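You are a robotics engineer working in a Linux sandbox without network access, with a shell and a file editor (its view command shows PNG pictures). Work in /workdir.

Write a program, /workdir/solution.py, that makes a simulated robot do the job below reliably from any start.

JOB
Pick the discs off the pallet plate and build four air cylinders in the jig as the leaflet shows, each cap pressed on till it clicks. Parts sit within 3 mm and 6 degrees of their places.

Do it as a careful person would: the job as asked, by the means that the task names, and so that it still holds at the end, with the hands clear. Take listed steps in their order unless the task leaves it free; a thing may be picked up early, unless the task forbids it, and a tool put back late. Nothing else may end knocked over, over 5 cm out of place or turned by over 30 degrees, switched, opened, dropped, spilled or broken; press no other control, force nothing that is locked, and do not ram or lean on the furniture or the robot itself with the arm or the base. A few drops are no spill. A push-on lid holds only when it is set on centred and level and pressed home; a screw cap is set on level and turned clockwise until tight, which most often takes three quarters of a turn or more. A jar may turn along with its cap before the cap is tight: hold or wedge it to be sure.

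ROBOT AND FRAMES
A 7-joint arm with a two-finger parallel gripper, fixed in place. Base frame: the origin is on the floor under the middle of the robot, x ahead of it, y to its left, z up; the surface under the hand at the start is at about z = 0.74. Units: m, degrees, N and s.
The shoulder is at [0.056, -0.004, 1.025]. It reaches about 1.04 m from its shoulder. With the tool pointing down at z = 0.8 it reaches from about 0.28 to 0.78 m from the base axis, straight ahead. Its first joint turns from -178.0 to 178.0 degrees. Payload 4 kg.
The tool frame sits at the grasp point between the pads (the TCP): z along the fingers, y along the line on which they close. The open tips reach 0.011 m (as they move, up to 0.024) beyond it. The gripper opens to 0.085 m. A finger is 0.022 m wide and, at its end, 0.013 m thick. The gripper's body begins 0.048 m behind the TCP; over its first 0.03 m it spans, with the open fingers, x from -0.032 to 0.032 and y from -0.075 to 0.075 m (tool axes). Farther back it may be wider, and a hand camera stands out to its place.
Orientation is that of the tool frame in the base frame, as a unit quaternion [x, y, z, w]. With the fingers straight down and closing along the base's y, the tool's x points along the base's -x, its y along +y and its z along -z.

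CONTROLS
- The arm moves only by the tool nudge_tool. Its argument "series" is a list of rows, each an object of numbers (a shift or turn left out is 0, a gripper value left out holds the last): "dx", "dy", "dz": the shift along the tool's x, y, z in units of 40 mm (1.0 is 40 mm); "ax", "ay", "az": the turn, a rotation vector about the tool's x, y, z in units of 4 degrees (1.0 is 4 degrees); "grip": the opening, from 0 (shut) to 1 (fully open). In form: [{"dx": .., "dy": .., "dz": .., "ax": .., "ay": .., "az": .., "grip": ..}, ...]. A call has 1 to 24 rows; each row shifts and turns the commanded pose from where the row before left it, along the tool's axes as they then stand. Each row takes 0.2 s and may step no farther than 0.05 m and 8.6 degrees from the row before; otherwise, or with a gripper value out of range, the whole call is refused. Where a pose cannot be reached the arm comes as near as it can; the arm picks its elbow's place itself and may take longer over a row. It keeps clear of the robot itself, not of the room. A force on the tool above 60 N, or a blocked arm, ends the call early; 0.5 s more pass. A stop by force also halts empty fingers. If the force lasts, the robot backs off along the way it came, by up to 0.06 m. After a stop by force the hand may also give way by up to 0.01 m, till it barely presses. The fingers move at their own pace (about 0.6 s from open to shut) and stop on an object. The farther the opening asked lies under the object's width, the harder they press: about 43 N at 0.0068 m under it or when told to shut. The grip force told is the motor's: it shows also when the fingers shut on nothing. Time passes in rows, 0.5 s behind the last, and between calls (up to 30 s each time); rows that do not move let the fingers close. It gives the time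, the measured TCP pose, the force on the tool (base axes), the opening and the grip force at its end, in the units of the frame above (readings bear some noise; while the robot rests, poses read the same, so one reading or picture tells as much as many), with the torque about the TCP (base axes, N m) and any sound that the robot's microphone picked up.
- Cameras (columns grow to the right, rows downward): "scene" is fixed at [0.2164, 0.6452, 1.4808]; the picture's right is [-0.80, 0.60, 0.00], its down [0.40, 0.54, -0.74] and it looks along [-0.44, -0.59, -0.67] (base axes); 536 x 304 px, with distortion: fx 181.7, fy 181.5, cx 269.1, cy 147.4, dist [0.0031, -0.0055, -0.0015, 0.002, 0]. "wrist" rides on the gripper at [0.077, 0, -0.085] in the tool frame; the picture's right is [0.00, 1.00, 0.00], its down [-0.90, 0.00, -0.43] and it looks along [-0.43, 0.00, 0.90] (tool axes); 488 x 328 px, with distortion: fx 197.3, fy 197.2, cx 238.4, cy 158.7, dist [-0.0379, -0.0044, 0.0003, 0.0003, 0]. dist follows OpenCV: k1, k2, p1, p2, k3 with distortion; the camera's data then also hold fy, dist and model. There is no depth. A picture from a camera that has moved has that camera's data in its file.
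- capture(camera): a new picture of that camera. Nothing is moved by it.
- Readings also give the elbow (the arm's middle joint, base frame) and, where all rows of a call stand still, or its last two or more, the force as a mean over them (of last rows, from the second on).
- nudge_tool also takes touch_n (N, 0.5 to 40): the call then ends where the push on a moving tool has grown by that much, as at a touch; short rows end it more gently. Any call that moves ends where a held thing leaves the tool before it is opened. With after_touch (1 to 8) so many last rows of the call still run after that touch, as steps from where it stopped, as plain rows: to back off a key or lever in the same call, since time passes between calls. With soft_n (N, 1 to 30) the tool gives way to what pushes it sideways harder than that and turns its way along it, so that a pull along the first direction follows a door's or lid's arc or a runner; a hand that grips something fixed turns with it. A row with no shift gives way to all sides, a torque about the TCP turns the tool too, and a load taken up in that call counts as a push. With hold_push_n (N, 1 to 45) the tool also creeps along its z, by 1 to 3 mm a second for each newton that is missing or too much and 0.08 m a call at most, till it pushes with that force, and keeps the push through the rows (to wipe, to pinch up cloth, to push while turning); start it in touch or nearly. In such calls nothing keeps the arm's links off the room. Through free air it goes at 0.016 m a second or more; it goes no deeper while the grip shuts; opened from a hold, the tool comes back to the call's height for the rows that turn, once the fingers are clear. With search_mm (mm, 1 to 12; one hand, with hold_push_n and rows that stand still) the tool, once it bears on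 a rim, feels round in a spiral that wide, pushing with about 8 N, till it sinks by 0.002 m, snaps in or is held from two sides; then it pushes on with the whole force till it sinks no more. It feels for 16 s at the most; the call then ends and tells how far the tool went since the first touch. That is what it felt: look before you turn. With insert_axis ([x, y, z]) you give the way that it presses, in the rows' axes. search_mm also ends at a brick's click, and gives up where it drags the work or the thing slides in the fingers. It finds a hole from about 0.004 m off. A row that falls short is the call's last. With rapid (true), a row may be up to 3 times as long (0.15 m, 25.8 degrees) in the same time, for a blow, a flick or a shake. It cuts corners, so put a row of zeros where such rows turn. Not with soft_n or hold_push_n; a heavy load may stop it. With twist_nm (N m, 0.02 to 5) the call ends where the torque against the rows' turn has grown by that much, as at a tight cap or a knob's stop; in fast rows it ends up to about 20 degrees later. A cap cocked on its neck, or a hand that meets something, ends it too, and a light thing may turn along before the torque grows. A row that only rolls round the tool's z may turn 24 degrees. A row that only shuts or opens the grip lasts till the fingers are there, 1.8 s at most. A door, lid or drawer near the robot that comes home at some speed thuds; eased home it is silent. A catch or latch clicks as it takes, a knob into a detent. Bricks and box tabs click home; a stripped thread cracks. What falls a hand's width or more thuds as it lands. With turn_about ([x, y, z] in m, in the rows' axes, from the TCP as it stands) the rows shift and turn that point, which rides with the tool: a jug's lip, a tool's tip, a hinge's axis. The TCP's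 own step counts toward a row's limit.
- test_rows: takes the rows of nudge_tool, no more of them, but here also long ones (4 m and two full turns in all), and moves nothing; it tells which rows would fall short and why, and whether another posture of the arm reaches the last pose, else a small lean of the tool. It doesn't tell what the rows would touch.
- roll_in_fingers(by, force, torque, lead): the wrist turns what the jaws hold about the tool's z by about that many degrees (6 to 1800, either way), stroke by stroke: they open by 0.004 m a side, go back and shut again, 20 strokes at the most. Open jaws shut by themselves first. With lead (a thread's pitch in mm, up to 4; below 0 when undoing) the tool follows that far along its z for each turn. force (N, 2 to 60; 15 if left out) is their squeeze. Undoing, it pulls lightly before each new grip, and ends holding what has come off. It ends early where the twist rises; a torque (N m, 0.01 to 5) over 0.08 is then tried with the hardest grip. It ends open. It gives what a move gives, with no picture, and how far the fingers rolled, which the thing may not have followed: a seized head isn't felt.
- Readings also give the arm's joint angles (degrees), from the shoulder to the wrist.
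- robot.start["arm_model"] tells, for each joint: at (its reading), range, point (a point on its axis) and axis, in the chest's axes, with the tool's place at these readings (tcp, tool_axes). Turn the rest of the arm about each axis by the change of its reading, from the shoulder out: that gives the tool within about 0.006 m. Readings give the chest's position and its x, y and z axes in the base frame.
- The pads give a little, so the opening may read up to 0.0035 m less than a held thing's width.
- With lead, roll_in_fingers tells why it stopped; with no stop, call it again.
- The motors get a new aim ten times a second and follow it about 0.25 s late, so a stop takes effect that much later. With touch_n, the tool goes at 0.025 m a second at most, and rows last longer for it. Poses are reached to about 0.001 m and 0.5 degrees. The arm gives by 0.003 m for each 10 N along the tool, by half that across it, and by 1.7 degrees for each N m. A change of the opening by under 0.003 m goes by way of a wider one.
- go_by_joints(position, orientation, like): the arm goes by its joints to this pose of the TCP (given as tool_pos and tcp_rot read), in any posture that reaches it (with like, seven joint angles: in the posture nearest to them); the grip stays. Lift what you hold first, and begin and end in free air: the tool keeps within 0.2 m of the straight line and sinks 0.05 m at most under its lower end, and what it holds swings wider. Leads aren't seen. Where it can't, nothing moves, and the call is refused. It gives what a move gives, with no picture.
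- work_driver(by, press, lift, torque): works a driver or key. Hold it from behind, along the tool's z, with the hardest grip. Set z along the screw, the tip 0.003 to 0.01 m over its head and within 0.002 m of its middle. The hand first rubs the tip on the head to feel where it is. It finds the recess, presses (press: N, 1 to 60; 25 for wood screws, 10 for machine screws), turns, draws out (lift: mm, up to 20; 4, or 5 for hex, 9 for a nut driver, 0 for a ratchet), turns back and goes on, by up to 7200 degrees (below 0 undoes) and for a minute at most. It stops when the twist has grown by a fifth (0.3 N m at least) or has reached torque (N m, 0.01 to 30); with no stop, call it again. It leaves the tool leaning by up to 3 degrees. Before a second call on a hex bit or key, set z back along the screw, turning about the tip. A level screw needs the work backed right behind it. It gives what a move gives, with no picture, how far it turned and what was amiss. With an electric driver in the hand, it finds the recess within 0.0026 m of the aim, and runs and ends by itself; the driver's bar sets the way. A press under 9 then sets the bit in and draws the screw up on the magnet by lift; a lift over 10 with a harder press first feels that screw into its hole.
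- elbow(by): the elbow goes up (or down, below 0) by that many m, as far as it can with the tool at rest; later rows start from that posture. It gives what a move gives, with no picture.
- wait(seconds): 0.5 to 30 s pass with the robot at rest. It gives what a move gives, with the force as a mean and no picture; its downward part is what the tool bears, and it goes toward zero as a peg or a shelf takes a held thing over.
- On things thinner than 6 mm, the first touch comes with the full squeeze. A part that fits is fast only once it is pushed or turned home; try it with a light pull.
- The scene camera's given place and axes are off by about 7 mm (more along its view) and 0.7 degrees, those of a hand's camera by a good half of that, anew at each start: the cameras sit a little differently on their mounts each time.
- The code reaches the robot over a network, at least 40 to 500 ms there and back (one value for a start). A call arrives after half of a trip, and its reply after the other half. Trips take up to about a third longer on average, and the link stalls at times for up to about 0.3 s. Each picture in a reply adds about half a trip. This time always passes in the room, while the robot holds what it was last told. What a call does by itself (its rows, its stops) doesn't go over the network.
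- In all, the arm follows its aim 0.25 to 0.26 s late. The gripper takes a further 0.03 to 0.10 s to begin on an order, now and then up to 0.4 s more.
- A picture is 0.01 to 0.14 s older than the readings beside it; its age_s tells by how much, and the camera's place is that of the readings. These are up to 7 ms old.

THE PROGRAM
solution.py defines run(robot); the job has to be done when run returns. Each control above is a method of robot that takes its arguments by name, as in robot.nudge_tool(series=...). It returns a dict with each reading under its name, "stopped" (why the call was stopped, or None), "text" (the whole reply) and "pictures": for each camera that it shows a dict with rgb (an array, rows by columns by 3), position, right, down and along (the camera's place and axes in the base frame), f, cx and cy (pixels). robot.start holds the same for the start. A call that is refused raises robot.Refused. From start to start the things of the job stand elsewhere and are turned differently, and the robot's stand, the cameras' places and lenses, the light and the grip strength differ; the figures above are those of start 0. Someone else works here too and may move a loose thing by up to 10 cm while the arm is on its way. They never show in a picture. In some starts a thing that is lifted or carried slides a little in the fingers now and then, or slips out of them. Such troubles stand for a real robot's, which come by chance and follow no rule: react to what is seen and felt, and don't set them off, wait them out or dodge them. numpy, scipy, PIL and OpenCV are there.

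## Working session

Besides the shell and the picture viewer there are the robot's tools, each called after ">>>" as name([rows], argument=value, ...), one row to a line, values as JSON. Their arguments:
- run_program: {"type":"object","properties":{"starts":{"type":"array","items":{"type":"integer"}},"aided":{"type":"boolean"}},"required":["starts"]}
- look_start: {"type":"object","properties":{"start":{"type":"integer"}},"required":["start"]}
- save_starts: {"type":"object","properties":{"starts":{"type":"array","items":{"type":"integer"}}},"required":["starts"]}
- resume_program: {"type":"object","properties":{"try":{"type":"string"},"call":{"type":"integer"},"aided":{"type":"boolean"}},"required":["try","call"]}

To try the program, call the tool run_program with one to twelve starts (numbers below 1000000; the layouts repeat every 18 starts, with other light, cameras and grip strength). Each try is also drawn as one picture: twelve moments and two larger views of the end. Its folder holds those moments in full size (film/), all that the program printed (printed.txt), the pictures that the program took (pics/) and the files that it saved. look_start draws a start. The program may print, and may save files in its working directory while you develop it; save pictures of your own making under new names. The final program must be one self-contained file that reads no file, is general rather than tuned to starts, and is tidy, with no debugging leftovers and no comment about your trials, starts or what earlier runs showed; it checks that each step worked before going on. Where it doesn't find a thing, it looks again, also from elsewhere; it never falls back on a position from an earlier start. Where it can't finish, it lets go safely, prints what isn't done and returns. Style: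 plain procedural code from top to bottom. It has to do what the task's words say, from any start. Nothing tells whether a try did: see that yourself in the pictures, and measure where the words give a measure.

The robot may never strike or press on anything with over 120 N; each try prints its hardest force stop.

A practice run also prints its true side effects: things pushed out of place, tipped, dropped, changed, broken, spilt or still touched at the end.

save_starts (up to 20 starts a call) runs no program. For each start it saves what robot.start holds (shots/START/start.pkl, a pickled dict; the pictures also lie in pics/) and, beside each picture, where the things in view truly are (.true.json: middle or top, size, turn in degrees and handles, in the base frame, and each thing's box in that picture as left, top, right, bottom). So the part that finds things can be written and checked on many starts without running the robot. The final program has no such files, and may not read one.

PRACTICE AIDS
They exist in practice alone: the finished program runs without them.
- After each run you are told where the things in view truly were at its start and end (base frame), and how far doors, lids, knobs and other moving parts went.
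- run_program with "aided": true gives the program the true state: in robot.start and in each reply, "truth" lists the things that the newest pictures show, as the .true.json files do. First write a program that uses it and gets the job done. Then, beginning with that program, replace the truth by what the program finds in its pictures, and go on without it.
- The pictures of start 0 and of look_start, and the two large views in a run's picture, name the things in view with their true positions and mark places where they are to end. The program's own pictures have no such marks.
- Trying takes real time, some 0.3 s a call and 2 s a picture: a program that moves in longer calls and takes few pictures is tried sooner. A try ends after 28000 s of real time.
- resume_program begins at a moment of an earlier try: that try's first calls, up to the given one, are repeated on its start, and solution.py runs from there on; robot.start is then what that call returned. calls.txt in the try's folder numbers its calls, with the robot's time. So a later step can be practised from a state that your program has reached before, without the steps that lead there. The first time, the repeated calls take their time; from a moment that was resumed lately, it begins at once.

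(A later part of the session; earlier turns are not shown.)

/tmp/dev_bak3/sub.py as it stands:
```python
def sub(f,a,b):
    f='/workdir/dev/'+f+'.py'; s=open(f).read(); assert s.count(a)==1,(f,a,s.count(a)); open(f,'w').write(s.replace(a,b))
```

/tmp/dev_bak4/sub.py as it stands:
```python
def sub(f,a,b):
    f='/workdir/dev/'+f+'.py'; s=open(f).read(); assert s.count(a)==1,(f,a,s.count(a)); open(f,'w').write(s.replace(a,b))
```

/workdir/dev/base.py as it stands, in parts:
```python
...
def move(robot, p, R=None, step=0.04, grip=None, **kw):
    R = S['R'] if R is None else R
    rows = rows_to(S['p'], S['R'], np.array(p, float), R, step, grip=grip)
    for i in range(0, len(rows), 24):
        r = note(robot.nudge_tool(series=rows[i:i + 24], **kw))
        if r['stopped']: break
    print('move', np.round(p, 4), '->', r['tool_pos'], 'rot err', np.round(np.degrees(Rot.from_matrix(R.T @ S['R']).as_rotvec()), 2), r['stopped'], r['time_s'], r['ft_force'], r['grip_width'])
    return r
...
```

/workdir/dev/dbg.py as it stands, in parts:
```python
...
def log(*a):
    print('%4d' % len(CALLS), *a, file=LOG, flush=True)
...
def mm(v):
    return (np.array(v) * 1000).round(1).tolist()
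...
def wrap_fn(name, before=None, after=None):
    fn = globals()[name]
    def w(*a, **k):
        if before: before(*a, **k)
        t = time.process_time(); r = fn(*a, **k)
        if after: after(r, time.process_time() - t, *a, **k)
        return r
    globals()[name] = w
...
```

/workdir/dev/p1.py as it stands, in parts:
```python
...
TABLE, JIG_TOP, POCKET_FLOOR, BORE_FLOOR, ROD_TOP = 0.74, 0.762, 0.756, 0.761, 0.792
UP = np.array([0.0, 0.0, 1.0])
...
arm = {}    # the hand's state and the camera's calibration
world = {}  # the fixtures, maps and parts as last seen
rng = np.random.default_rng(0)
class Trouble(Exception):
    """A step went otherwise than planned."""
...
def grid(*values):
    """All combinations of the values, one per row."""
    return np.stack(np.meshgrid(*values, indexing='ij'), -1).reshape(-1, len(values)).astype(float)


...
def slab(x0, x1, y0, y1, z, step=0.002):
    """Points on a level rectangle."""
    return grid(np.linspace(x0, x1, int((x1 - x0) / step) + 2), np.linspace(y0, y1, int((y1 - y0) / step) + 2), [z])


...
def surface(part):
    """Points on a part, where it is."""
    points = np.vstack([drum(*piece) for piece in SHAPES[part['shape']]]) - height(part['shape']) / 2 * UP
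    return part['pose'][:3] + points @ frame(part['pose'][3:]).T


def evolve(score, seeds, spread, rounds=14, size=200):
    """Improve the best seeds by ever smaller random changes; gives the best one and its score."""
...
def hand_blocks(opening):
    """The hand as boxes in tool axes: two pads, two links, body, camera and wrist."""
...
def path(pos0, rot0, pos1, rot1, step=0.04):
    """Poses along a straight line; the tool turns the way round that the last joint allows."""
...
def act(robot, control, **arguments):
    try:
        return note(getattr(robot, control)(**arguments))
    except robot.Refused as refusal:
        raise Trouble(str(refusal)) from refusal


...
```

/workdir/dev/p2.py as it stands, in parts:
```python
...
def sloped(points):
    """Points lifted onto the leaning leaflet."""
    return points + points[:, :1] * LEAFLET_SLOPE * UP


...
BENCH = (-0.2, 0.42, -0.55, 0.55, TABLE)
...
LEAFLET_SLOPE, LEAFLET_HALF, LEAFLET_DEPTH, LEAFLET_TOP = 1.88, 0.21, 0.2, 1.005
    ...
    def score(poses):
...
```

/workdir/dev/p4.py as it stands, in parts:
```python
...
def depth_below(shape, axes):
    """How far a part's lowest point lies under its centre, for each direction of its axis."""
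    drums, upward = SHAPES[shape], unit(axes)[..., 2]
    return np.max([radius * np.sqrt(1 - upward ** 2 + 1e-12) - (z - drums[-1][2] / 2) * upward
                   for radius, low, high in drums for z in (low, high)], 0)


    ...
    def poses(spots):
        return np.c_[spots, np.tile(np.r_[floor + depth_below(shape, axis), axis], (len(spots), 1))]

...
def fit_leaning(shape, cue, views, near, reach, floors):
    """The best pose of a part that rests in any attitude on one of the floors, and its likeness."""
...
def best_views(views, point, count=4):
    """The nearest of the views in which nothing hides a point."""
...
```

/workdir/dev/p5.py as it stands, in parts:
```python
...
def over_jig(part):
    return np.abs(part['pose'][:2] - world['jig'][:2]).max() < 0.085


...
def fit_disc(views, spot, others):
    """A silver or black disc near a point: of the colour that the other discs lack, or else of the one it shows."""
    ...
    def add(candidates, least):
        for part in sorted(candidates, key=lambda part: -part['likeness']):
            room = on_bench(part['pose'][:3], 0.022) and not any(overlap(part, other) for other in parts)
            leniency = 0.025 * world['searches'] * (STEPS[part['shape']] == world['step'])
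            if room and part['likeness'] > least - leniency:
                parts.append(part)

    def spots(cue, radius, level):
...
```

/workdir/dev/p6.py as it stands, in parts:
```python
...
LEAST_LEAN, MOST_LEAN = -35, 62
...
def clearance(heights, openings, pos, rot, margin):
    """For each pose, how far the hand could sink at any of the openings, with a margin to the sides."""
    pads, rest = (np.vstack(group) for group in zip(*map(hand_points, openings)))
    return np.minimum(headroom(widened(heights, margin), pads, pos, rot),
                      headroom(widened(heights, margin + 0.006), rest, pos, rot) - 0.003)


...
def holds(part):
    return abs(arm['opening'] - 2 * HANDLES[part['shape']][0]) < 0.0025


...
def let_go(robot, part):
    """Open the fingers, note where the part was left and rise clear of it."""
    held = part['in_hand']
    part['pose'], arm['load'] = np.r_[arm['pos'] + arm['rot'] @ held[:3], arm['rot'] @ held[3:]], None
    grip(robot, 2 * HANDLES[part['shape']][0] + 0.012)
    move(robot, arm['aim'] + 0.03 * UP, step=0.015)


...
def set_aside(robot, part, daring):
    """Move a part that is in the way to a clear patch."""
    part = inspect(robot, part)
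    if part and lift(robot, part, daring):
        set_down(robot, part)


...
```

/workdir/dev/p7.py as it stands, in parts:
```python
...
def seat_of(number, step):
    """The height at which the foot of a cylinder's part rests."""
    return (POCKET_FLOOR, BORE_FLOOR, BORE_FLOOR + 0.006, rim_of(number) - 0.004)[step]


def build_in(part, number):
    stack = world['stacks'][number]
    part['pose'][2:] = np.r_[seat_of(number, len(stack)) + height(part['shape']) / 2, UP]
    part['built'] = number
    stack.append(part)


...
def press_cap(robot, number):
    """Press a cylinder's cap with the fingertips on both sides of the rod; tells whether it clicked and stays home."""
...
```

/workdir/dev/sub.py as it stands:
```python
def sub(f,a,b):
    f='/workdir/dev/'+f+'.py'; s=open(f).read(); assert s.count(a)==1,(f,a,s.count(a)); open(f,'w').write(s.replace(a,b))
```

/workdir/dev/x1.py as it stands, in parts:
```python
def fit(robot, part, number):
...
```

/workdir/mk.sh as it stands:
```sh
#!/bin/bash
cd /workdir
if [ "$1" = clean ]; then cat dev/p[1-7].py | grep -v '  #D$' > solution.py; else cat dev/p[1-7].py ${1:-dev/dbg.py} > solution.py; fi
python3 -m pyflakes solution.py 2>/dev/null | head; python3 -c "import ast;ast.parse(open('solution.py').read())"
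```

```bash
cd /workdir && cat > /tmp/e1.py <<'EOF'
import sys
sys.path.insert(0,'dev')
from sub import sub
sub('p7','''        touched = move(robot, origin + shift + (end - 0.004) * UP, rot, 0.002, touch=3)
        depth''','''        if not move(robot, origin + shift + (end - 0.004) * UP, rot, 0.002, touch=3) or not holds(part):
            raise Trouble(f'the {shape} did not meet its seat')
        depth''')
sub('p7','''    if not touched or not holds(part):
        raise Trouble(f'the {shape} did not meet its seat')
    let_go(robot, part)
    if not step and depth < 0.004:
        seat_disc(robot, number)
    build_in(part, number)


def seat_disc(robot, number):
    """Push a disc that was let go on its pocket's bevel down with the fingertips, and feel that it is home."""
    opening = 0.024
''','''    if step or depth > 0.004:
        let_go(robot, part)
    else:
        seat_disc(robot, part, number)
    build_in(part, number)


def seat_disc(robot, part, number):
    """Feel a disc that has stopped short into its pocket, let go, and feel with the fingertips that it is down."""
    if act(robot, 'nudge_tool', series=[{}], hold_push_n=10, search_mm=4)['stopped']:
        arm['aim_rot'] = arm['rot']
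    arm['aim'] = arm['pos']
    let_go(robot, part)
    arm['aim'], opening = arm['pos'], 0.024
''')
sub('p7','''        move(robot, home - depth * UP, rot, 0.0015)
''','''        move(robot, home - depth * UP, rot, 0.0015)
        home[2] = max(home[2], arm['pos'][2])
''')
# long lines
sub('p1','''    return np.stack(np.broadcast_arrays(np.outer(r, np.cos(turn)), np.outer(r, np.sin(turn)), z[:, None]), -1).reshape(-1, 3)
''','''    return np.c_[np.outer(r, np.cos(turn)).ravel(), np.outer(r, np.sin(turn)).ravel(), np.repeat(z, len(turn))]
''')
sub('p3','''    return cv2.dilate(heights, cv2.getStructuringElement(cv2.MORPH_ELLIPSE if size < 16 else cv2.MORPH_RECT, (size, size)))
''','''    form = cv2.MORPH_ELLIPSE if size < 16 else cv2.MORPH_RECT
    return cv2.dilate(heights, cv2.getStructuringElement(form, (size, size)))
''')
sub('p3','''    pieces = {'jig': [slab''','''    sheet = sloped(slab(0, LEAFLET_DEPTH, -LEAFLET_HALF, LEAFLET_HALF, TABLE + 0.01))
    pieces = {'jig': [slab''')
sub('p3','''[np.minimum(sloped(slab(0, LEAFLET_DEPTH, -LEAFLET_HALF, LEAFLET_HALF, TABLE + 0.01)), LEAFLET_TOP)]}''','''[np.minimum(sheet, LEAFLET_TOP)]}''')
sub('p3','''    groups = []
    for block, step in zip(hand_blocks(opening), [(0.006, 0.007, 0.014)] * 2 + [(0.014, 0.014, 0.03)] * 4 + [(0.05,) * 3]):
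''','''    groups, steps = [], [(0.006, 0.007, 0.014)] * 2 + [(0.014, 0.014, 0.03)] * 4 + [(0.05,) * 3]
    for block, step in zip(hand_blocks(opening), steps):
''')
sub('p4','''        rows += [(radius, z, 2 * np.pi * (k + 0.5) / count, face, 2 * np.pi * radius / count, bore) for k in range(count)]
''','''        arc = 2 * np.pi / count
        rows += [(radius, z, arc * (k + 0.5), face, arc * radius, bore) for k in range(count)]
''')
sub('p4','''    inside, outside = (np.stack([(radius + d * outward) * cos, (radius + d * outward) * sin, z - middle + d * upward], -1)
                       @ basis + poses[:, None, :3].astype(np.float32) for d in (-step, step))
''','''    rings = [(radius + d * outward, z - middle + d * upward) for d in (-step, step)]
    inside, outside = (np.stack([r * cos, r * sin, level], -1) @ basis + poses[:, None, :3].astype(np.float32)
                       for r, level in rings)
''')
sub('p4','''    seeds = np.c_[near[:2] + rng.normal(0, reach / 1.6, (1500, 2)), rng.choice(floors, 1500) + depth_below(shape, axes), axes]
''','''    spots = near[:2] + rng.normal(0, reach / 1.6, (1500, 2))
    seeds = np.c_[spots, rng.choice(floors, 1500) + depth_below(shape, axes), axes]
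''')
sub('p4','''    pose, value = max((evolve(lambda x: score(x, 0.8), guess + rng.normal(size=(160, 6)) * spread / 2, spread / 4, 12, 80)
                       for guess in guesses), key=lambda fit: fit[1])
''','''    fits = [evolve(lambda x: score(x, 0.8), guess + rng.normal(size=(160, 6)) * spread / 2, spread / 4, 12, 80)
            for guess in guesses]
    pose, value = max(fits, key=lambda fit: fit[1])
''')
sub('p4','''    local = (points - [x, y, 0]) @ Rotation.from_rotvec(yaw * UP, degrees=True).as_matrix()
    return ((local[..., :2] > np.add(BENCH[0:3:2], margin)) & (local[..., :2] < np.subtract(BENCH[1:4:2], margin))).all(-1)
''','''    local = (points - [x, y, 0]) @ Rotation.from_rotvec(yaw * UP, degrees=True).as_matrix()[:, :2]
    return ((local > np.add(BENCH[0:3:2], margin)) & (local < np.subtract(BENCH[1:4:2], margin))).all(-1)
''')
sub('p5','''        return ((low + 0.01 < centre[:2]).all() and (centre[:2] < high - 0.01).all() and len(best_views(views, centre)) > 1
                and (on_jig or not over_jig(part) or part['colour'] in ('red', 'blue')))
''','''        return ((low + 0.01 < centre[:2]).all() and (centre[:2] < high - 0.01).all()
                and len(best_views(views, centre)) > 1
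                and (on_jig or not over_jig(part) or part['colour'] in ('red', 'blue')))
''')
sub('p5','''        solids = [piece for name in fixtures for piece in world['pieces'][name]] + [surface(part)[::7] for part in known]
''','''        solids = [piece for name in fixtures for piece in world['pieces'][name]]
        solids += [surface(part)[::7] for part in known]
''')
sub('p5','''        discs = [(fit_disc(close, spot, parts), share) for spot, share, close in spots('odd', 0.02, 0.021) if share > 0.58]
''','''        discs = [(fit_disc(close, spot, parts), share)
                 for spot, share, close in spots('odd', 0.02, 0.021) if share > 0.58]
''')
sub('p5','''    near_strip = np.array([(-0.03, -0.44, 90), (-0.03, -0.29, 90), (-0.05, -0.14, 90), (-0.03, 0.13, 90), (0.03, 0.28, 90)])
''','''    near_strip = np.array([(-0.03, -0.44, 90), (-0.03, -0.29, 90), (-0.05, -0.14, 90),
                           (-0.03, 0.13, 90), (0.03, 0.28, 90)])
''')
sub('p6','''# Where a part is gripped (radius, from and to above its foot), and the fingertips' height above its foot for fitting it.
''','''# Where a part is gripped (radius, from and to above its foot), and the fingertips' height on it for fitting.
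''')
sub('p6','''                + sum(0.7 * (clearance(heights, openings[::2], lifted, rot, margin) < 0) for margin in (0.002, 0.004, 0.007))
''','''                + sum(0.7 * (clearance(heights, openings[::2], lifted, rot, margin) < 0)
                      for margin in (0.002, 0.004, 0.007))
''')
sub('p6','''    index, yaw, lean = grid(np.argsort(merit)[:150:5], np.arange(-180, 180, 15), np.linspace(LEAST_LEAN, MOST_LEAN, 21)).T
''','''    leans = np.linspace(LEAST_LEAN, MOST_LEAN, 21)
    index, yaw, lean = grid(np.argsort(merit)[:150:5], np.arange(-180, 180, 15), leans).T
''')
sub('p6','''        set_aside(robot, min(others, key=lambda other: np.linalg.norm(other['pose'][:3] - last_seen), default=part), daring)
''','''        nearest = min(others, key=lambda other: np.linalg.norm(other['pose'][:3] - last_seen), default=part)
        set_aside(robot, nearest, daring)
''')
sub('p7','''    others = [surface(part) for part in world['parts'] if part is not arm['load'] and not any(part is own for own in stack)]
''','''    others = [surface(part) for part in world['parts'] if not any(part is own for own in (arm['load'], *stack))]
''')
sub('p7','''        other, better = fit_leaning(shape, 'changed', views, pose, 0.01, np.arange(seat_of(number, step), ROD_TOP, 0.003))
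''','''        floors = np.arange(seat_of(number, step), ROD_TOP, 0.003)
        other, better = fit_leaning(shape, 'changed', views, pose, 0.01, floors)
''')
sub('dbg',"""wrap_fn('seat_disc', lambda robot, n: log('SEAT DISC', mm(arm['pos'])), lambda r, t, robot, n:""","""wrap_fn('seat_disc', lambda robot, p, n: log('SEAT DISC', mm(arm['pos'])), lambda r, t, robot, p, n:""")
EOF
python3 /tmp/e1.py && ./mk.sh && awk 'length>120 {print FILENAME": "FNR}' dev/p[1-7].py; grep -l "PRESSED False" runs/028*/log.txt; grep -h -B22 -A12 "PRESSED False" runs/028*/log.txt | cut -c1-220
```

```text
dev/p7.py: 133
runs/028_start68/log.txt
 565 picked width 15.2 in hand [-2.8, -0.0, 23.0] joints [-1.0, 56.0, 16.0, 66.0, -15.0, 60.0, -73.0]
 565 fit spring 4
 569     stop: touch [640.0, -19.6, 805.1] [-0.5, -0.1, -0.3] 15.2
 571 FITTED silver spring [40, -36, 32] T0 L0.35
 584    tests 1sp* 0.37/0.45 s 2sp* 0.36/0.38 s 3sp* 0.26/0.33 s 4sp* 0.43/0.58 s
 584 check L0.49 err[0.4, -0.8, 0.5] T0 | L0.48 err[0.7, -0.2, 0.0] T0 | L0.20 err[-0.7, -1.0, 0.5] T0 | L0.54 err[-0.2, 0.3, 0.5] T0
 594     elbow 0 -> [-44.0, 60.0, -4.0, 65.0, -33.0, 42.0, 80.0]
 598 find 3views 2s: blue cap [151, -382, 8] T17 L0.47
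 598 grasp blue cap [151, -382, 8] T17 L0.47 err[0.3, -0.6, 0.2] T19 -> cost 5.8 direct 0 bite 5.9 open 54 yaw -77 lean 32 roll -4 (1.1s)
 605 picked width 39.8 in hand [-8.2, -0.0, 19.2] joints [0.0, 72.0, 51.0, 55.0, -30.0, 43.0, -47.0]
 605     elbow [0.0, 72.0, 51.0, 55.0, -30.0, 43.0, -47.0] -> [-11.0, 66.0, 20.0, 55.0, 12.0, 40.0, -69.0]
 608     stop: touch [545.1, -410.3, 762.9] [-0.2, 0.8, 1.1] 39.8
 610 set down blue cap [-60, -439, 4] T0 L0.47
 611     elbow [-2.0, 74.0, 41.0, 60.0, 13.0, 64.0, -108.0] -> [-15.0, 69.0, 8.0, 59.0, 46.0, 73.0, -125.0]
 618     elbow 0 -> [-21.0, 45.0, -16.0, 89.0, 15.0, 48.0, 29.0]
 622 find 3views 2s: blue cap [-25, -122, 4] T0 L0.44
 622 grasp blue cap [-25, -122, 4] T0 L0.44 err[-0.0, 0.1, 0.0] T0 -> cost 0.0 direct 1 bite 6.5 open 54 yaw 97 lean 0 roll 0 (4.1s)
 627 picked width 39.9 in hand [0.1, -0.0, 20.0] joints [-29.0, 51.0, -31.0, 88.0, 31.0, 50.0, 84.0]
 627 fit cap 1
 631     stop: touch [566.7, 57.9, 810.5] [-0.4, -0.5, 0.9] 39.9
 633 FITTED blue cap [-33, 38, 41] T0 L0.44
 637     stop: touch [565.8, 58.1, 818.3] [0.1, 0.0, 0.2] 17.1
 647 PRESSED False 0 []
 647 grasp blue cap [-33, 38, 41] T0 L0.44 err[-8.4, 160.0, 37.0] T0 -> cost 3.6 direct 1 bite 3.0 open 54 yaw 105 lean 0 roll 0 (4.2s)
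 648     elbow [-14.0, 42.0, -35.0, 88.0, 26.0, 59.0, 77.0] -> [-5.0, 38.0, -19.0, 88.0, 14.0, 56.0, 87.0]
 653 picked width 39.6 in hand [-0.1, 0.0, 19.1] joints [-4.0, 43.0, -18.0, 90.0, 16.0, 50.0, 85.0]
 658     stop: touch [500.6, 180.7, 762.8] [-0.2, 0.5, -0.3] 39.6
 660 set down blue cap [-99, 161, 4] T0 L0.44
 673 find 3views 1s: blue cap [-60, -439, 4] T0 L0.42
 673 grasp blue cap [-60, -439, 4] T0 L0.42 err[-0.3, 0.1, 0.0] T0 -> cost 0.1 direct 1 bite 6.5 open 54 yaw -150 lean 0 roll 0 (3.4s)
 678 picked width 39.6 in hand [-1.9, -0.0, 20.6] joints [-26.0, 62.0, 39.0, 61.0, -37.0, 68.0, -89.0]
 678 fit cap 1
 678     elbow [-26.0, 62.0, 39.0, 61.0, -37.0, 68.0, -89.0] -> [-36.0, 59.0, 13.0, 60.0, -12.0, 62.0, -102.0]
 683     stop: touch [565.6, 56.7, 809.3] [-0.2, -0.2, 1.0] 39.6
 685 FITTED blue cap [-34, 39, 41] T0 L0.42
```

```bash
cd /workdir && for r in runs/028*; do echo $r; sed -n '/fit cap/,$p' $r/log.txt | grep -E "picked|stop|PRESSED|heard|fit cap" | sed -E 's/ joints.*//; s/picked width//' | cut -c1-90 | tr -s ' ' | tr '\n' ';' | sed 's/fit cap/\n  cap/g' | cut -c1-330; echo; done
```

```text
runs/028_start56
 437 
  cap 1; 441 stop: touch [463.5, 107.9, 808.7] [-0.5, -0.1, -0.6] 39.3; 448 ['heard: snap']; 453 PRESSED True 1 [(777.0, 10.6), (776.9, 12.3)]; 471 39.6 in hand [2.0, -0.0, 18.7]; 471 
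  cap 2; 475 stop: touch [460.6, 32.8, 807.6] [-0.4, -0.2, -0.2] 39.6; 482 ['heard: snap']; 494 PRESSED True 2 [(776.8, 17.7)]; 516 40.0 in hand [1.3, -0.0, 19.9]; 516 
  cap 3; 520 stop: touch [537.5, 106.8, 803.7] [0.5, -0.2, 0.5] 40.0; 527 ['heard: snap']; 532 PRESSED True 3 [(776.8, 10.3), (776.8, 12.6)]; 548 39.9 in hand [-0.3, 0.0, 20.3]; 548 
  cap 4; 552 stop: touch [539.7, 32.1, 808.9] [-0.4, -0.1, 0.6] 39.9; 559 ['heard: snap']; 564 PRESSED True 4 [(776.9, 8.6), (777.0, 11.7)];

runs/028_start63
 415 
  cap 1; 419 stop: touch [414.3, 107.0, 809.2] [0.1, 0.2, 0.6] 39.1; 426 ['heard: snap']; 431 PRESSED True 1 [(776.8, 11.4), (776.9, 13.8)]; 448 39.6 in hand [0.8, -0.0, 19.9]; 448 
  cap 2; 452 stop: touch [412.9, 33.9, 808.4] [-0.8, -0.1, -0.5] 39.6; 459 ['heard: snap']; 464 PRESSED True 2 [(774.4, 12.0), (774.5, 11.3)]; 480 39.7 in hand [1.1, -0.0, 19.8]; 480 
  cap 3; 484 stop: touch [488.5, 106.5, 803.3] [-0.3, 0.8, 0.1] 39.7; 491 ['heard: snap']; 496 PRESSED True 3 [(777.0, 10.2), (777.1, 8.3)]; 512 40.0 in hand [2.2, -0.0, 18.5]; 512 
  cap 4; 516 stop: touch [487.9, 32.0, 809.4] [-0.3, -0.6, 0.5] 40.0; 523 ['heard: snap']; 528 PRESSED True 4 [(777.0, 8.1), (777.0, 11.9)];

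runs/028_start68
 627 
  cap 1; 631 stop: touch [566.7, 57.9, 810.5] [-0.4, -0.5, 0.9] 39.9; 637 stop: touch [565.8, 58.1, 818.3] [0.1, 0.0, 0.2] 17.1; 647 PRESSED False 0 []; 653 39.6 in hand [-0.1, 0.0, 19.1]; 658 stop: touch [500.6, 180.7, 762.8] [-0.2, 0.5, -0.3] 39.6; 678 39.6 in hand [-1.9, -0.0, 20.6]; 678 
  cap 1; 683 stop: touch [565.6, 56.7, 809.3] [-0.2, -0.2, 1.0] 39.6; 690 ['heard: snap']; 695 PRESSED True 1 [(776.9, 8.1), (776.8, 9.3)]; 712 40.1 in hand [-0.8, -0.0, 19.5]; 712 
  cap 2; 716 stop: touch [564.4, -17.5, 809.9] [-0.5, 0.0, 0.4] 40.1; 723 ['heard: snap']; 728 PRESSED True 2 [(775.5, 13.0), (776.9, 14.4)]; 743 40.2 in hand [0.2, -0.0, 20.8]; 743 
  cap 3; 747 stop: touch [637.4, 54.4, 810.4] [1.0, -0.6, -0.1] 40.2; 754 ['heard: snap']; 759 PRESSED True 3 [(777.1, 10.3), (777.2, 9.9)]; 775 40.1 in hand [0.3, -0.0, 20.4]; 775 
  cap 4; 779 stop: touch [639.0, -19.0, 803.0] [0.3, -0.2, 0.6] 40.1; 786 ['heard: snap']; 791 PRESSED True 4 [(776.9, 8.1), (777.2, 9.9)];

runs/028_start71
 458 
  cap 1; 462 stop: touch [562.4, -44.1, 809.2] [-0.4, -0.3, 0.0] 39.8; 469 ['heard: snap']; 474 PRESSED True 1 [(777.1, 7.6), (777.0, 8.8)]; 491 40.1 in hand [3.1, -0.0, 19.4]; 491 
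  cap 2; 495 stop: touch [557.4, -117.9, 800.3] [-0.1, -0.5, 0.2] 40.1; 502 ['heard: snap']; 507 PRESSED True 2 [(775.8, 12.6), (776.9, 13.9)]; 523 39.2 in hand [1.5, -0.0, 19.9]; 523 
  cap 3; 527 stop: touch [640.1, -42.4, 803.6] [-0.6, 0.1, 1.0] 39.2; 534 ['heard: snap']; 539 PRESSED True 3 [(776.8, 9.8), (776.8, 9.5)]; 554 39.7 in hand [0.6, 0.0, 20.2]; 554 
  cap 4; 559 stop: touch [637.0, -120.5, 802.6] [-0.6, 0.5, 0.8] 39.7; 566 ['heard: snap']; 571 PRESSED True 4 [(777.1, 5.2), (777.0, 5.6)];

runs/028_start73
 378 
  cap 1; 382 stop: touch [563.1, 56.9, 809.1] [-0.5, -1.0, -0.6] 39.3; 389 ['heard: snap']; 394 PRESSED True 1 [(777.0, 7.5), (776.9, 8.8)]; 417 39.6 in hand [-7.2, -0.0, 17.5]; 422 stop: touch [535.0, -423.0, 764.8] [-0.6, -0.1, -0.3] 39.6; 443 39.5 in hand [-4.0, -0.0, 20.4]; 448 stop: touch [479.6, -138.8, 764.5] [-0.5, 0.6, 
  cap 2; 472 stop: touch [562.0, -18.2, 800.1] [0.6, 0.2, 1.4] 39.8; 480 ['heard: snap']; 492 PRESSED True 2 [(777.0, 15.4)]; 507 39.7 in hand [-0.7, -0.0, 21.0]; 507 
  cap 3; 511 stop: touch [638.6, 55.9, 803.2] [0.3, -0.1, 0.2] 39.7; 518 ['heard: snap']; 523 PRESSED True 3 [(776.9, 7.5), (776.8, 7.8)]; 538 40.0 in hand [-0.2, -0.0, 20.1]; 538 
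  cap 4; 542 stop: touch [638.0, -18.3, 802.8] [0.1, -0.3, 0.9] 40.0; 549 ['heard: snap']; 554 PRESSED True 4 [(777.0, 8.0), (777.0, 8.1)];

runs/028_start75
 478 
  cap 1; 482 stop: touch [514.4, 8.2, 803.6] [-0.4, 0.1, 0.1] 40.0; 489 ['heard: snap']; 494 PRESSED True 1 [(776.8, 9.6), (776.8, 10.3)]; 512 39.2 in hand [-3.4, 0.0, 20.5]; 512 
  cap 2; 516 stop: touch [511.0, -70.9, 807.9] [-0.5, 0.6, -0.1] 39.2; 523 ['heard: snap']; 528 PRESSED True 2 [(776.0, 12.3), (776.8, 13.5)]; 544 39.2 in hand [-0.8, 0.0, 20.9]; 544 
  cap 3; 548 stop: touch [590.7, 6.6, 809.8] [-0.4, 1.0, -0.6] 39.2; 555 ['heard: snap']; 560 PRESSED True 3 [(777.0, 9.7), (777.2, 8.6)]; 576 40.0 in hand [-2.5, -0.0, 20.3]; 576 
  cap 4; 580 stop: touch [587.1, -71.4, 802.3] [1.0, 0.8, 0.7] 40.0; 587 ['heard: snap']; 592 PRESSED True 4 [(777.0, 8.3), (777.1, 8.9)];
```

```bash
cd /workdir && cat > /tmp/e2.py <<'EOF'
import sys
sys.path.insert(0,'dev')
from sub import sub
sub('p7','''    elif press_cap(robot, number):
''','''    elif any(press_cap(robot, number) for _ in range(2)):
''')
EOF
python3 /tmp/e2.py && ./mk.sh
```

```text
(no output)
```

>>> run_program(starts=[90,95,96,97,100,101,105,106], aided=true)

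```text
start 90: the program ran to its end; ended at 1212 s after 627 calls; force stops 0; side effects: none; picture: runs/031_start90/film.png
truly, at the start (base frame, m): cylinder disc middle [0.509, 0.283, 0.798], turned -90.0 degrees; rod piston middle [0.38, -0.377, 0.755], turned -113.0 degrees; return spring middle [0.76, -0.244, 0.745], turned -114.0 degrees; cylinder disc middle [0.571, 0.157, 0.797], turned -90.0 degrees; rod piston middle [0.509, -0.367, 0.763], turned -151.0 degrees; return spring middle [0.692, -0.348, 0.745], turned 98.0 degrees; cylinder disc middle [0.571, 0.283, 0.798], turned -90.0 degrees; rod piston middle [0.527, -0.302, 0.763], turned -59.0 degrees; return spring middle [0.603, -0.15, 0.745], turned 177.0 degrees; cylinder disc middle [0.509, 0.157, 0.798], turned -90.0 degrees; rod piston middle [0.465, -0.28, 0.763], turned 112.0 degrees; return spring middle [0.541, -0.437, 0.745], turned -75.0 degrees; cylinder cap middle [0.583, -0.305, 0.752], turned -87.0 degrees; cylinder cap middle [0.404, -0.23, 0.744], turned 95.0 degrees; cylinder cap middle [0.651, -0.447, 0.744], turned 175.0 degrees; cylinder cap middle [0.661, -0.215, 0.75], turned -103.0 degrees
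truly, at the end (base frame, m): cylinder disc middle [0.539, -0.069, 0.768], turned -90.0 degrees; rod piston middle [0.538, -0.069, 0.776], turned -114.0 degrees; cylinder disc middle [0.463, -0.068, 0.767], turned -89.0 degrees; rod piston middle [0.463, -0.068, 0.776], turned -151.0 degrees; cylinder disc middle [0.538, 0.007, 0.768], turned -112.0 degrees; rod piston middle [0.538, 0.006, 0.776], turned -22.0 degrees; cylinder disc middle [0.462, 0.009, 0.768], turned -113.0 degrees; rod piston middle [0.462, 0.008, 0.776], turned 149.0 degrees; cylinder cap middle [0.462, 0.009, 0.781], turned -87.0 degrees; cylinder cap middle [0.463, -0.068, 0.779], turned 95.0 degrees; cylinder cap middle [0.538, 0.007, 0.781], turned 169.0 degrees; cylinder cap middle [0.539, -0.069, 0.781], turned -39.0 degrees; pallet plate middle [0.54, 0.22, 0.767], turned 0.0 degrees; leaflet middle [0.751, 0.109, 0.873], turned -93.0 degrees
All four cylinders are built.

start 95: the program ran to its end; ended at 967 s after 540 calls; force stops 0; side effects: none; picture: runs/031_start95/film.png
truly, at the start (base frame, m): cylinder disc middle [0.509, 0.333, 0.798], turned -90.0 degrees; rod piston middle [0.629, -0.416, 0.755], turned 12.0 degrees; return spring middle [0.487, -0.261, 0.753], turned 64.0 degrees; cylinder disc middle [0.571, 0.207, 0.797], turned -90.0 degrees; rod piston middle [0.573, -0.4, 0.755], turned 43.0 degrees; return spring middle [0.379, -0.281, 0.745], turned -97.0 degrees; cylinder disc middle [0.571, 0.333, 0.798], turned -90.0 degrees; rod piston middle [0.647, -0.084, 0.755], turned -47.0 degrees; return spring middle [0.76, -0.256, 0.745], turned -32.0 degrees; cylinder disc middle [0.509, 0.207, 0.798], turned -90.0 degrees; rod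 piston middle [0.64, 0.107, 0.755], turned -40.0 degrees; return spring middle [0.633, -0.198, 0.753], turned 16.0 degrees; cylinder cap middle [0.54, -0.255, 0.753], turned 88.0 degrees; cylinder cap middle [0.561, -0.175, 0.756], turned -117.0 degrees; cylinder cap middle [0.435, -0.118, 0.744], turned -112.0 degrees; cylinder cap middle [0.694, -0.264, 0.744], turned 135.0 degrees
truly, at the end (base frame, m): cylinder disc middle [0.538, -0.018, 0.768], turned -90.0 degrees; rod piston middle [0.538, -0.018, 0.776], turned 4.0 degrees; cylinder disc middle [0.463, -0.019, 0.767], turned -92.0 degrees; rod piston middle [0.463, -0.019, 0.776], turned 88.0 degrees; cylinder disc middle [0.538, 0.058, 0.768], turned -97.0 degrees; rod piston middle [0.539, 0.057, 0.776], turned -49.0 degrees; cylinder disc middle [0.462, 0.058, 0.768], turned -105.0 degrees; rod piston middle [0.462, 0.058, 0.776], turned -39.0 degrees; cylinder cap middle [0.538, -0.018, 0.781], turned 86.0 degrees; cylinder cap middle [0.463, -0.019, 0.779], turned -115.0 degrees; cylinder cap middle [0.462, 0.058, 0.781], turned -114.0 degrees; cylinder cap middle [0.538, 0.058, 0.781], turned -164.0 degrees; leaflet middle [0.782, 0.041, 0.873], turned -90.0 degrees; pallet plate middle [0.54, 0.27, 0.767], turned 0.0 degrees
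All four cylinders are built.

start 96: the program ran to its end; ended at 2499 s after 1301 calls; force stops 0; side effects: none; picture: runs/031_start96/film.png
truly, at the start (base frame, m): cylinder disc middle [0.559, 0.333, 0.798], turned -90.0 degrees; rod piston middle [0.631, -0.253, 0.763], turned -169.0 degrees; return spring middle [0.546, -0.289, 0.753], turned 127.0 degrees; cylinder disc middle [0.621, 0.207, 0.797], turned -90.0 degrees; rod piston middle [0.703, -0.075, 0.755], turned -83.0 degrees; return spring middle [0.451, -0.356, 0.745], turned 161.0 degrees; cylinder disc middle [0.621, 0.333, 0.798], turned -90.0 degrees; rod piston middle [0.457, -0.416, 0.755], turned 121.0 degrees; cylinder disc middle [0.559, 0.207, 0.798], turned -90.0 degrees; rod piston middle [0.511, -0.142, 0.763], turned 90.0 degrees; return spring middle [0.584, -0.383, 0.745], turned -47.0 degrees; cylinder cap middle [0.645, -0.016, 0.749], turned -171.0 degrees; cylinder cap middle [0.535, 0.116, 0.754], turned 74.0 degrees; cylinder cap middle [0.455, -0.208, 0.744], turned -66.0 degrees; cylinder cap middle [0.671, -0.384, 0.744], turned 104.0 degrees; pallet plate middle [0.59, 0.27, 0.767], turned 0.0 degrees
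truly, at the end (base frame, m): cylinder disc middle [0.463, 0.164, 0.76], turned -166.0 degrees; rod piston middle [0.462, 0.254, 0.76], turned 62.0 degrees; cylinder disc middle [0.512, -0.019, 0.767], turned -90.0 degrees; rod piston middle [0.513, -0.019, 0.776], turned -90.0 degrees; cylinder disc middle [0.587, 0.057, 0.768], turned -120.0 degrees; rod piston middle [0.587, 0.057, 0.776], turned 172.0 degrees; cylinder disc middle [0.463, 0.254, 0.752], turned 152.0 degrees; cylinder cap middle [0.587, 0.057, 0.781], turned 113.0 degrees; cylinder cap middle [0.46, 0.178, 0.76], turned 14.0 degrees; cylinder cap middle [0.463, 0.254, 0.765], turned 176.0 degrees; cylinder cap middle [0.512, -0.019, 0.781], turned 114.0 degrees; leaflet middle [0.842, 0.106, 0.873], turned -88.0 degrees; pallet plate middle [0.59, 0.27, 0.767], turned 0.0 degrees
CRASH 14, in capture
    picture = robot.capture(camera='wrist')['pictures']['wrist']
              ~~~~~~~~~~~~~^^^^^^^^^^^^^^^^
  File "solution.py", line 1589, in call
    if len(CALLS) > CAP: raise RuntimeError('call cap')
                         ^^^^^^^^^^^^^^^^^^^^^^^^^^^^^^
RuntimeError: call cap

start 97: the program ran to its end; ended at 1246 s after 652 calls; force stops 0; side effects: none; picture: runs/031_start97/film.png
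truly, at the start (base frame, m): cylinder disc middle [0.459, 0.233, 0.798], turned -90.0 degrees; rod piston middle [0.52, -0.291, 0.763], turned -153.0 degrees; return spring middle [0.543, -0.106, 0.745], turned 60.0 degrees; cylinder disc middle [0.521, 0.107, 0.797], turned -90.0 degrees; rod piston middle [0.585, -0.13, 0.755], turned 175.0 degrees; return spring middle [0.499, -0.386, 0.753], turned -146.0 degrees; cylinder disc middle [0.521, 0.233, 0.798], turned -90.0 degrees; rod piston middle [0.312, -0.364, 0.755], turned 86.0 degrees; return spring middle [0.631, -0.477, 0.745], turned -81.0 degrees; cylinder disc middle [0.459, 0.107, 0.798], turned -90.0 degrees; rod piston middle [0.587, -0.191, 0.755], turned -172.0 degrees; return spring middle [0.541, -0.533, 0.745], turned 103.0 degrees; cylinder cap middle [0.423, -0.506, 0.744], turned -161.0 degrees; cylinder cap middle [0.351, -0.062, 0.754], turned 83.0 degrees; cylinder cap middle [0.662, -0.383, 0.744], turned -77.0 degrees; cylinder cap middle [0.396, -0.368, 0.749], turned 178.0 degrees
truly, at the end (base frame, m): cylinder disc middle [0.488, -0.118, 0.768], turned -89.0 degrees; rod piston middle [0.413, -0.043, 0.776], turned -161.0 degrees; cylinder disc middle [0.413, -0.119, 0.767], turned -96.0 degrees; rod piston middle [0.413, -0.12, 0.776], turned -173.0 degrees; cylinder disc middle [0.489, -0.043, 0.768], turned -84.0 degrees; rod piston middle [0.488, -0.043, 0.776], turned 87.0 degrees; cylinder disc middle [0.412, -0.042, 0.768], turned -113.0 degrees; rod piston middle [0.488, -0.118, 0.776], turned -157.0 degrees; cylinder cap middle [0.413, -0.119, 0.781], turned -161.0 degrees; cylinder cap middle [0.488, -0.118, 0.781], turned 122.0 degrees; cylinder cap middle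 [0.489, -0.043, 0.781], turned -24.0 degrees; cylinder cap middle [0.412, -0.042, 0.781], turned 175.0 degrees; pallet plate middle [0.49, 0.17, 0.767], turned 0.0 degrees; leaflet middle [0.754, -0.066, 0.873], turned -89.0 degrees
All four cylinders are built.

start 100: the program ran to its end; ended at 988 s after 542 calls; force stops 0; side effects: none; picture: runs/031_start100/film.png
truly, at the start (base frame, m): cylinder disc middle [0.459, 0.333, 0.798], turned -90.0 degrees; rod piston middle [0.302, -0.287, 0.755], turned -12.0 degrees; return spring middle [0.336, -0.107, 0.745], turned -134.0 degrees; cylinder disc middle [0.521, 0.207, 0.797], turned -90.0 degrees; rod piston middle [0.711, -0.221, 0.755], turned 6.0 degrees; return spring middle [0.603, -0.139, 0.753], turned -81.0 degrees; cylinder disc middle [0.521, 0.333, 0.798], turned -90.0 degrees; rod piston middle [0.586, -0.066, 0.755], turned 175.0 degrees; return spring middle [0.287, -0.093, 0.745], turned 97.0 degrees; cylinder disc middle [0.459, 0.207, 0.798], turned -90.0 degrees; rod piston middle [0.571, 0.06, 0.755], turned 169.0 degrees; return spring middle [0.368, -0.348, 0.745], turned 31.0 degrees; cylinder cap middle [0.542, -0.3, 0.752], turned -141.0 degrees; cylinder cap middle [0.523, -0.218, 0.753], turned 171.0 degrees; cylinder cap middle [0.539, -0.367, 0.746], turned -164.0 degrees; cylinder cap middle [0.39, -0.174, 0.746], turned -81.0 degrees
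truly, at the end (base frame, m): cylinder disc middle [0.487, -0.018, 0.768], turned -91.0 degrees; rod piston middle [0.414, 0.057, 0.776], turned -12.0 degrees; cylinder disc middle [0.412, -0.018, 0.767], turned -90.0 degrees; rod piston middle [0.488, 0.057, 0.776], turned 6.0 degrees; cylinder disc middle [0.488, 0.058, 0.768], turned -105.0 degrees; rod piston middle [0.413, -0.018, 0.776], turned 174.0 degrees; cylinder disc middle [0.413, 0.058, 0.768], turned -105.0 degrees; rod piston middle [0.488, -0.018, 0.776], turned 154.0 degrees; cylinder cap middle [0.413, 0.058, 0.781], turned -142.0 degrees; cylinder cap middle [0.488, 0.058, 0.781], turned -178.0 degrees; cylinder cap middle [0.487, -0.018, 0.781], turned -165.0 degrees; cylinder cap middle [0.412, -0.018, 0.781], turned -84.0 degrees; pallet plate middle [0.49, 0.27, 0.767], turned 0.0 degrees; leaflet middle [0.733, 0.121, 0.873], turned -90.0 degrees
All four cylinders are built.

start 101: the program ran to its end; ended at 2303 s after 1301 calls; force stops 0; side effects: none; picture: runs/031_start101/film.png
truly, at the start (base frame, m): cylinder disc middle [0.559, 0.383, 0.798], turned -90.0 degrees; rod piston middle [0.406, -0.036, 0.755], turned 90.0 degrees; return spring middle [0.408, 0.07, 0.745], turned -43.0 degrees; cylinder disc middle [0.621, 0.257, 0.797], turned -90.0 degrees; rod piston middle [0.579, -0.233, 0.763], turned -123.0 degrees; return spring middle [0.547, -0.144, 0.753], turned 103.0 degrees; cylinder disc middle [0.621, 0.383, 0.798], turned -90.0 degrees; rod piston middle [0.706, 0.014, 0.755], turned 141.0 degrees; return spring middle [0.389, -0.131, 0.745], turned 90.0 degrees; cylinder disc middle [0.559, 0.257, 0.798], turned -90.0 degrees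; rod piston middle [0.619, -0.138, 0.763], turned 149.0 degrees; cylinder cap middle [0.751, -0.189, 0.744], turned 100.0 degrees; cylinder cap middle [0.524, -0.028, 0.753], turned 132.0 degrees; cylinder cap middle [0.695, 0.117, 0.744], turned -113.0 degrees; cylinder cap middle [0.597, -0.35, 0.744], turned 102.0 degrees; pallet plate middle [0.59, 0.32, 0.767], turned 0.0 degrees
truly, at the end (base frame, m): cylinder disc middle [0.588, 0.031, 0.768], turned -105.0 degrees; rod piston middle [0.461, 0.24, 0.76], turned 106.0 degrees; cylinder disc middle [0.511, 0.031, 0.767], turned -83.0 degrees; cylinder disc middle [0.588, 0.107, 0.768], turned -98.0 degrees; cylinder disc middle [0.461, 0.24, 0.752], turned -88.0 degrees; cylinder cap middle [0.511, 0.031, 0.781], turned -115.0 degrees; cylinder cap middle [0.588, 0.107, 0.781], turned 124.0 degrees; cylinder cap middle [0.461, 0.24, 0.766], turned -87.0 degrees; cylinder cap middle [0.588, 0.031, 0.781], turned 169.0 degrees; pallet plate middle [0.591, 0.32, 0.767], turned 0.0 degrees; leaflet middle [0.855, 0.08, 0.873], turned -90.0 degrees
CRASH 14, in capture
    picture = robot.capture(camera='wrist')['pictures']['wrist']
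              ~~~~~~~~~~~~~^^^^^^^^^^^^^^^^
  File "solution.py", line 1589, in call
    if len(CALLS) > CAP: raise RuntimeError('call cap')
                         ^^^^^^^^^^^^^^^^^^^^^^^^^^^^^^
RuntimeError: call cap

start 105: the program ran to its end; ended at 1076 s after 606 calls; force stops 0; side effects: none; picture: runs/031_start105/film.png
truly, at the start (base frame, m): cylinder disc middle [0.559, 0.433, 0.798], turned -90.0 degrees; rod piston middle [0.535, -0.244, 0.763], turned 175.0 degrees; return spring middle [0.818, -0.191, 0.745], turned 36.0 degrees; cylinder disc middle [0.621, 0.307, 0.797], turned -90.0 degrees; rod piston middle [0.51, -0.123, 0.763], turned -86.0 degrees; return spring middle [0.472, 0.014, 0.745], turned 71.0 degrees; cylinder disc middle [0.621, 0.433, 0.798], turned -90.0 degrees; rod piston middle [0.459, -0.159, 0.755], turned -85.0 degrees; return spring middle [0.779, -0.136, 0.745], turned 167.0 degrees; cylinder disc middle [0.559, 0.307, 0.798], turned -90.0 degrees; rod piston middle [0.425, -0.24, 0.755], turned 70.0 degrees; return spring middle [0.561, -0.035, 0.753], turned 27.0 degrees; cylinder cap middle [0.702, -0.279, 0.744], turned 77.0 degrees; cylinder cap middle [0.603, -0.244, 0.752], turned -135.0 degrees; cylinder cap middle [0.655, 0.007, 0.744], turned 65.0 degrees; cylinder cap middle [0.666, 0.127, 0.744], turned 93.0 degrees
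truly, at the end (base frame, m): cylinder disc middle [0.589, 0.083, 0.768], turned -89.0 degrees; rod piston middle [0.589, 0.083, 0.776], turned 175.0 degrees; cylinder disc middle [0.513, 0.082, 0.767], turned -89.0 degrees; rod piston middle [0.588, 0.158, 0.776], turned -49.0 degrees; cylinder disc middle [0.588, 0.157, 0.768], turned -120.0 degrees; rod piston middle [0.514, 0.082, 0.776], turned -86.0 degrees; cylinder disc middle [0.513, 0.157, 0.768], turned -89.0 degrees; rod piston middle [0.513, 0.157, 0.776], turned 70.0 degrees; cylinder cap middle [0.513, 0.082, 0.781], turned 92.0 degrees; cylinder cap middle [0.589, 0.083, 0.781], turned -113.0 degrees; cylinder cap middle [0.513, 0.157, 0.781], turned 57.0 degrees; cylinder cap middle [0.588, 0.157, 0.781], turned 56.0 degrees; leaflet middle [0.82, 0.125, 0.873], turned -91.0 degrees; pallet plate middle [0.59, 0.37, 0.767], turned 0.0 degrees
All four cylinders are built.

start 106: the program ran to its end; ended at 54 s after 21 calls; force stops 0; side effects: none; picture: runs/031_start106/film.png
truly, at the start (base frame, m): cylinder disc middle [0.509, 0.383, 0.798], turned -90.0 degrees; rod piston middle [0.59, -0.149, 0.763], turned 71.0 degrees; return spring middle [0.718, -0.271, 0.745], turned 120.0 degrees; cylinder disc middle [0.571, 0.257, 0.797], turned -90.0 degrees; rod piston middle [0.613, -0.089, 0.763], turned 6.0 degrees; return spring middle [0.381, -0.008, 0.745], turned -19.0 degrees; cylinder disc middle [0.571, 0.383, 0.798], turned -90.0 degrees; rod piston middle [0.675, -0.18, 0.755], turned -159.0 degrees; return spring middle [0.486, -0.28, 0.753], turned 121.0 degrees; cylinder disc middle [0.509, 0.257, 0.798], turned -90.0 degrees; rod piston middle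 [0.347, 0.115, 0.755], turned -67.0 degrees; return spring middle [0.483, -0.05, 0.745], turned 135.0 degrees; cylinder cap middle [0.583, -0.315, 0.746], turned -144.0 degrees; cylinder cap middle [0.629, -0.009, 0.744], turned -58.0 degrees; cylinder cap middle [0.519, -0.219, 0.752], turned 103.0 degrees; cylinder cap middle [0.47, -0.133, 0.752], turned -22.0 degrees
truly, at the end (base frame, m): cylinder disc middle [0.509, 0.383, 0.798], turned -90.0 degrees; rod piston middle [0.59, -0.149, 0.763], turned 71.0 degrees; return spring middle [0.718, -0.271, 0.745], turned 120.0 degrees; cylinder disc middle [0.571, 0.257, 0.797], turned -90.0 degrees; rod piston middle [0.613, -0.089, 0.763], turned 6.0 degrees; return spring middle [0.381, -0.008, 0.745], turned -19.0 degrees; cylinder disc middle [0.571, 0.383, 0.798], turned -90.0 degrees; rod piston middle [0.675, -0.18, 0.755], turned -159.0 degrees; cylinder disc middle [0.509, 0.257, 0.798], turned -90.0 degrees; rod piston middle [0.347, 0.115, 0.755], turned -67.0 degrees; return spring middle [0.483, -0.05, 0.745], turned 135.0 degrees; cylinder cap middle [0.583, -0.315, 0.746], turned -144.0 degrees; cylinder cap middle [0.629, -0.009, 0.744], turned -58.0 degrees; cylinder cap middle [0.519, -0.219, 0.752], turned 103.0 degrees; cylinder cap middle [0.47, -0.133, 0.752], turned -22.0 degrees
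Stopped: the jig was not found.
Not done on cylinder 1: fit the red disc, fit the black piston, fit the silver spring, fit the blue cap, press the cap home.
Not done on cylinder 2: fit the black short disc, fit the silver piston, fit the silver spring, fit the blue cap, press the cap home.
Not done on cylinder 3: fit the silver disc, fit the silver piston, fit the silver spring, fit the blue cap, press the cap home.
Not done on cylinder 4: fit the red disc, fit the black piston, fit the silver spring, fit the blue cap, press the cap home.
```

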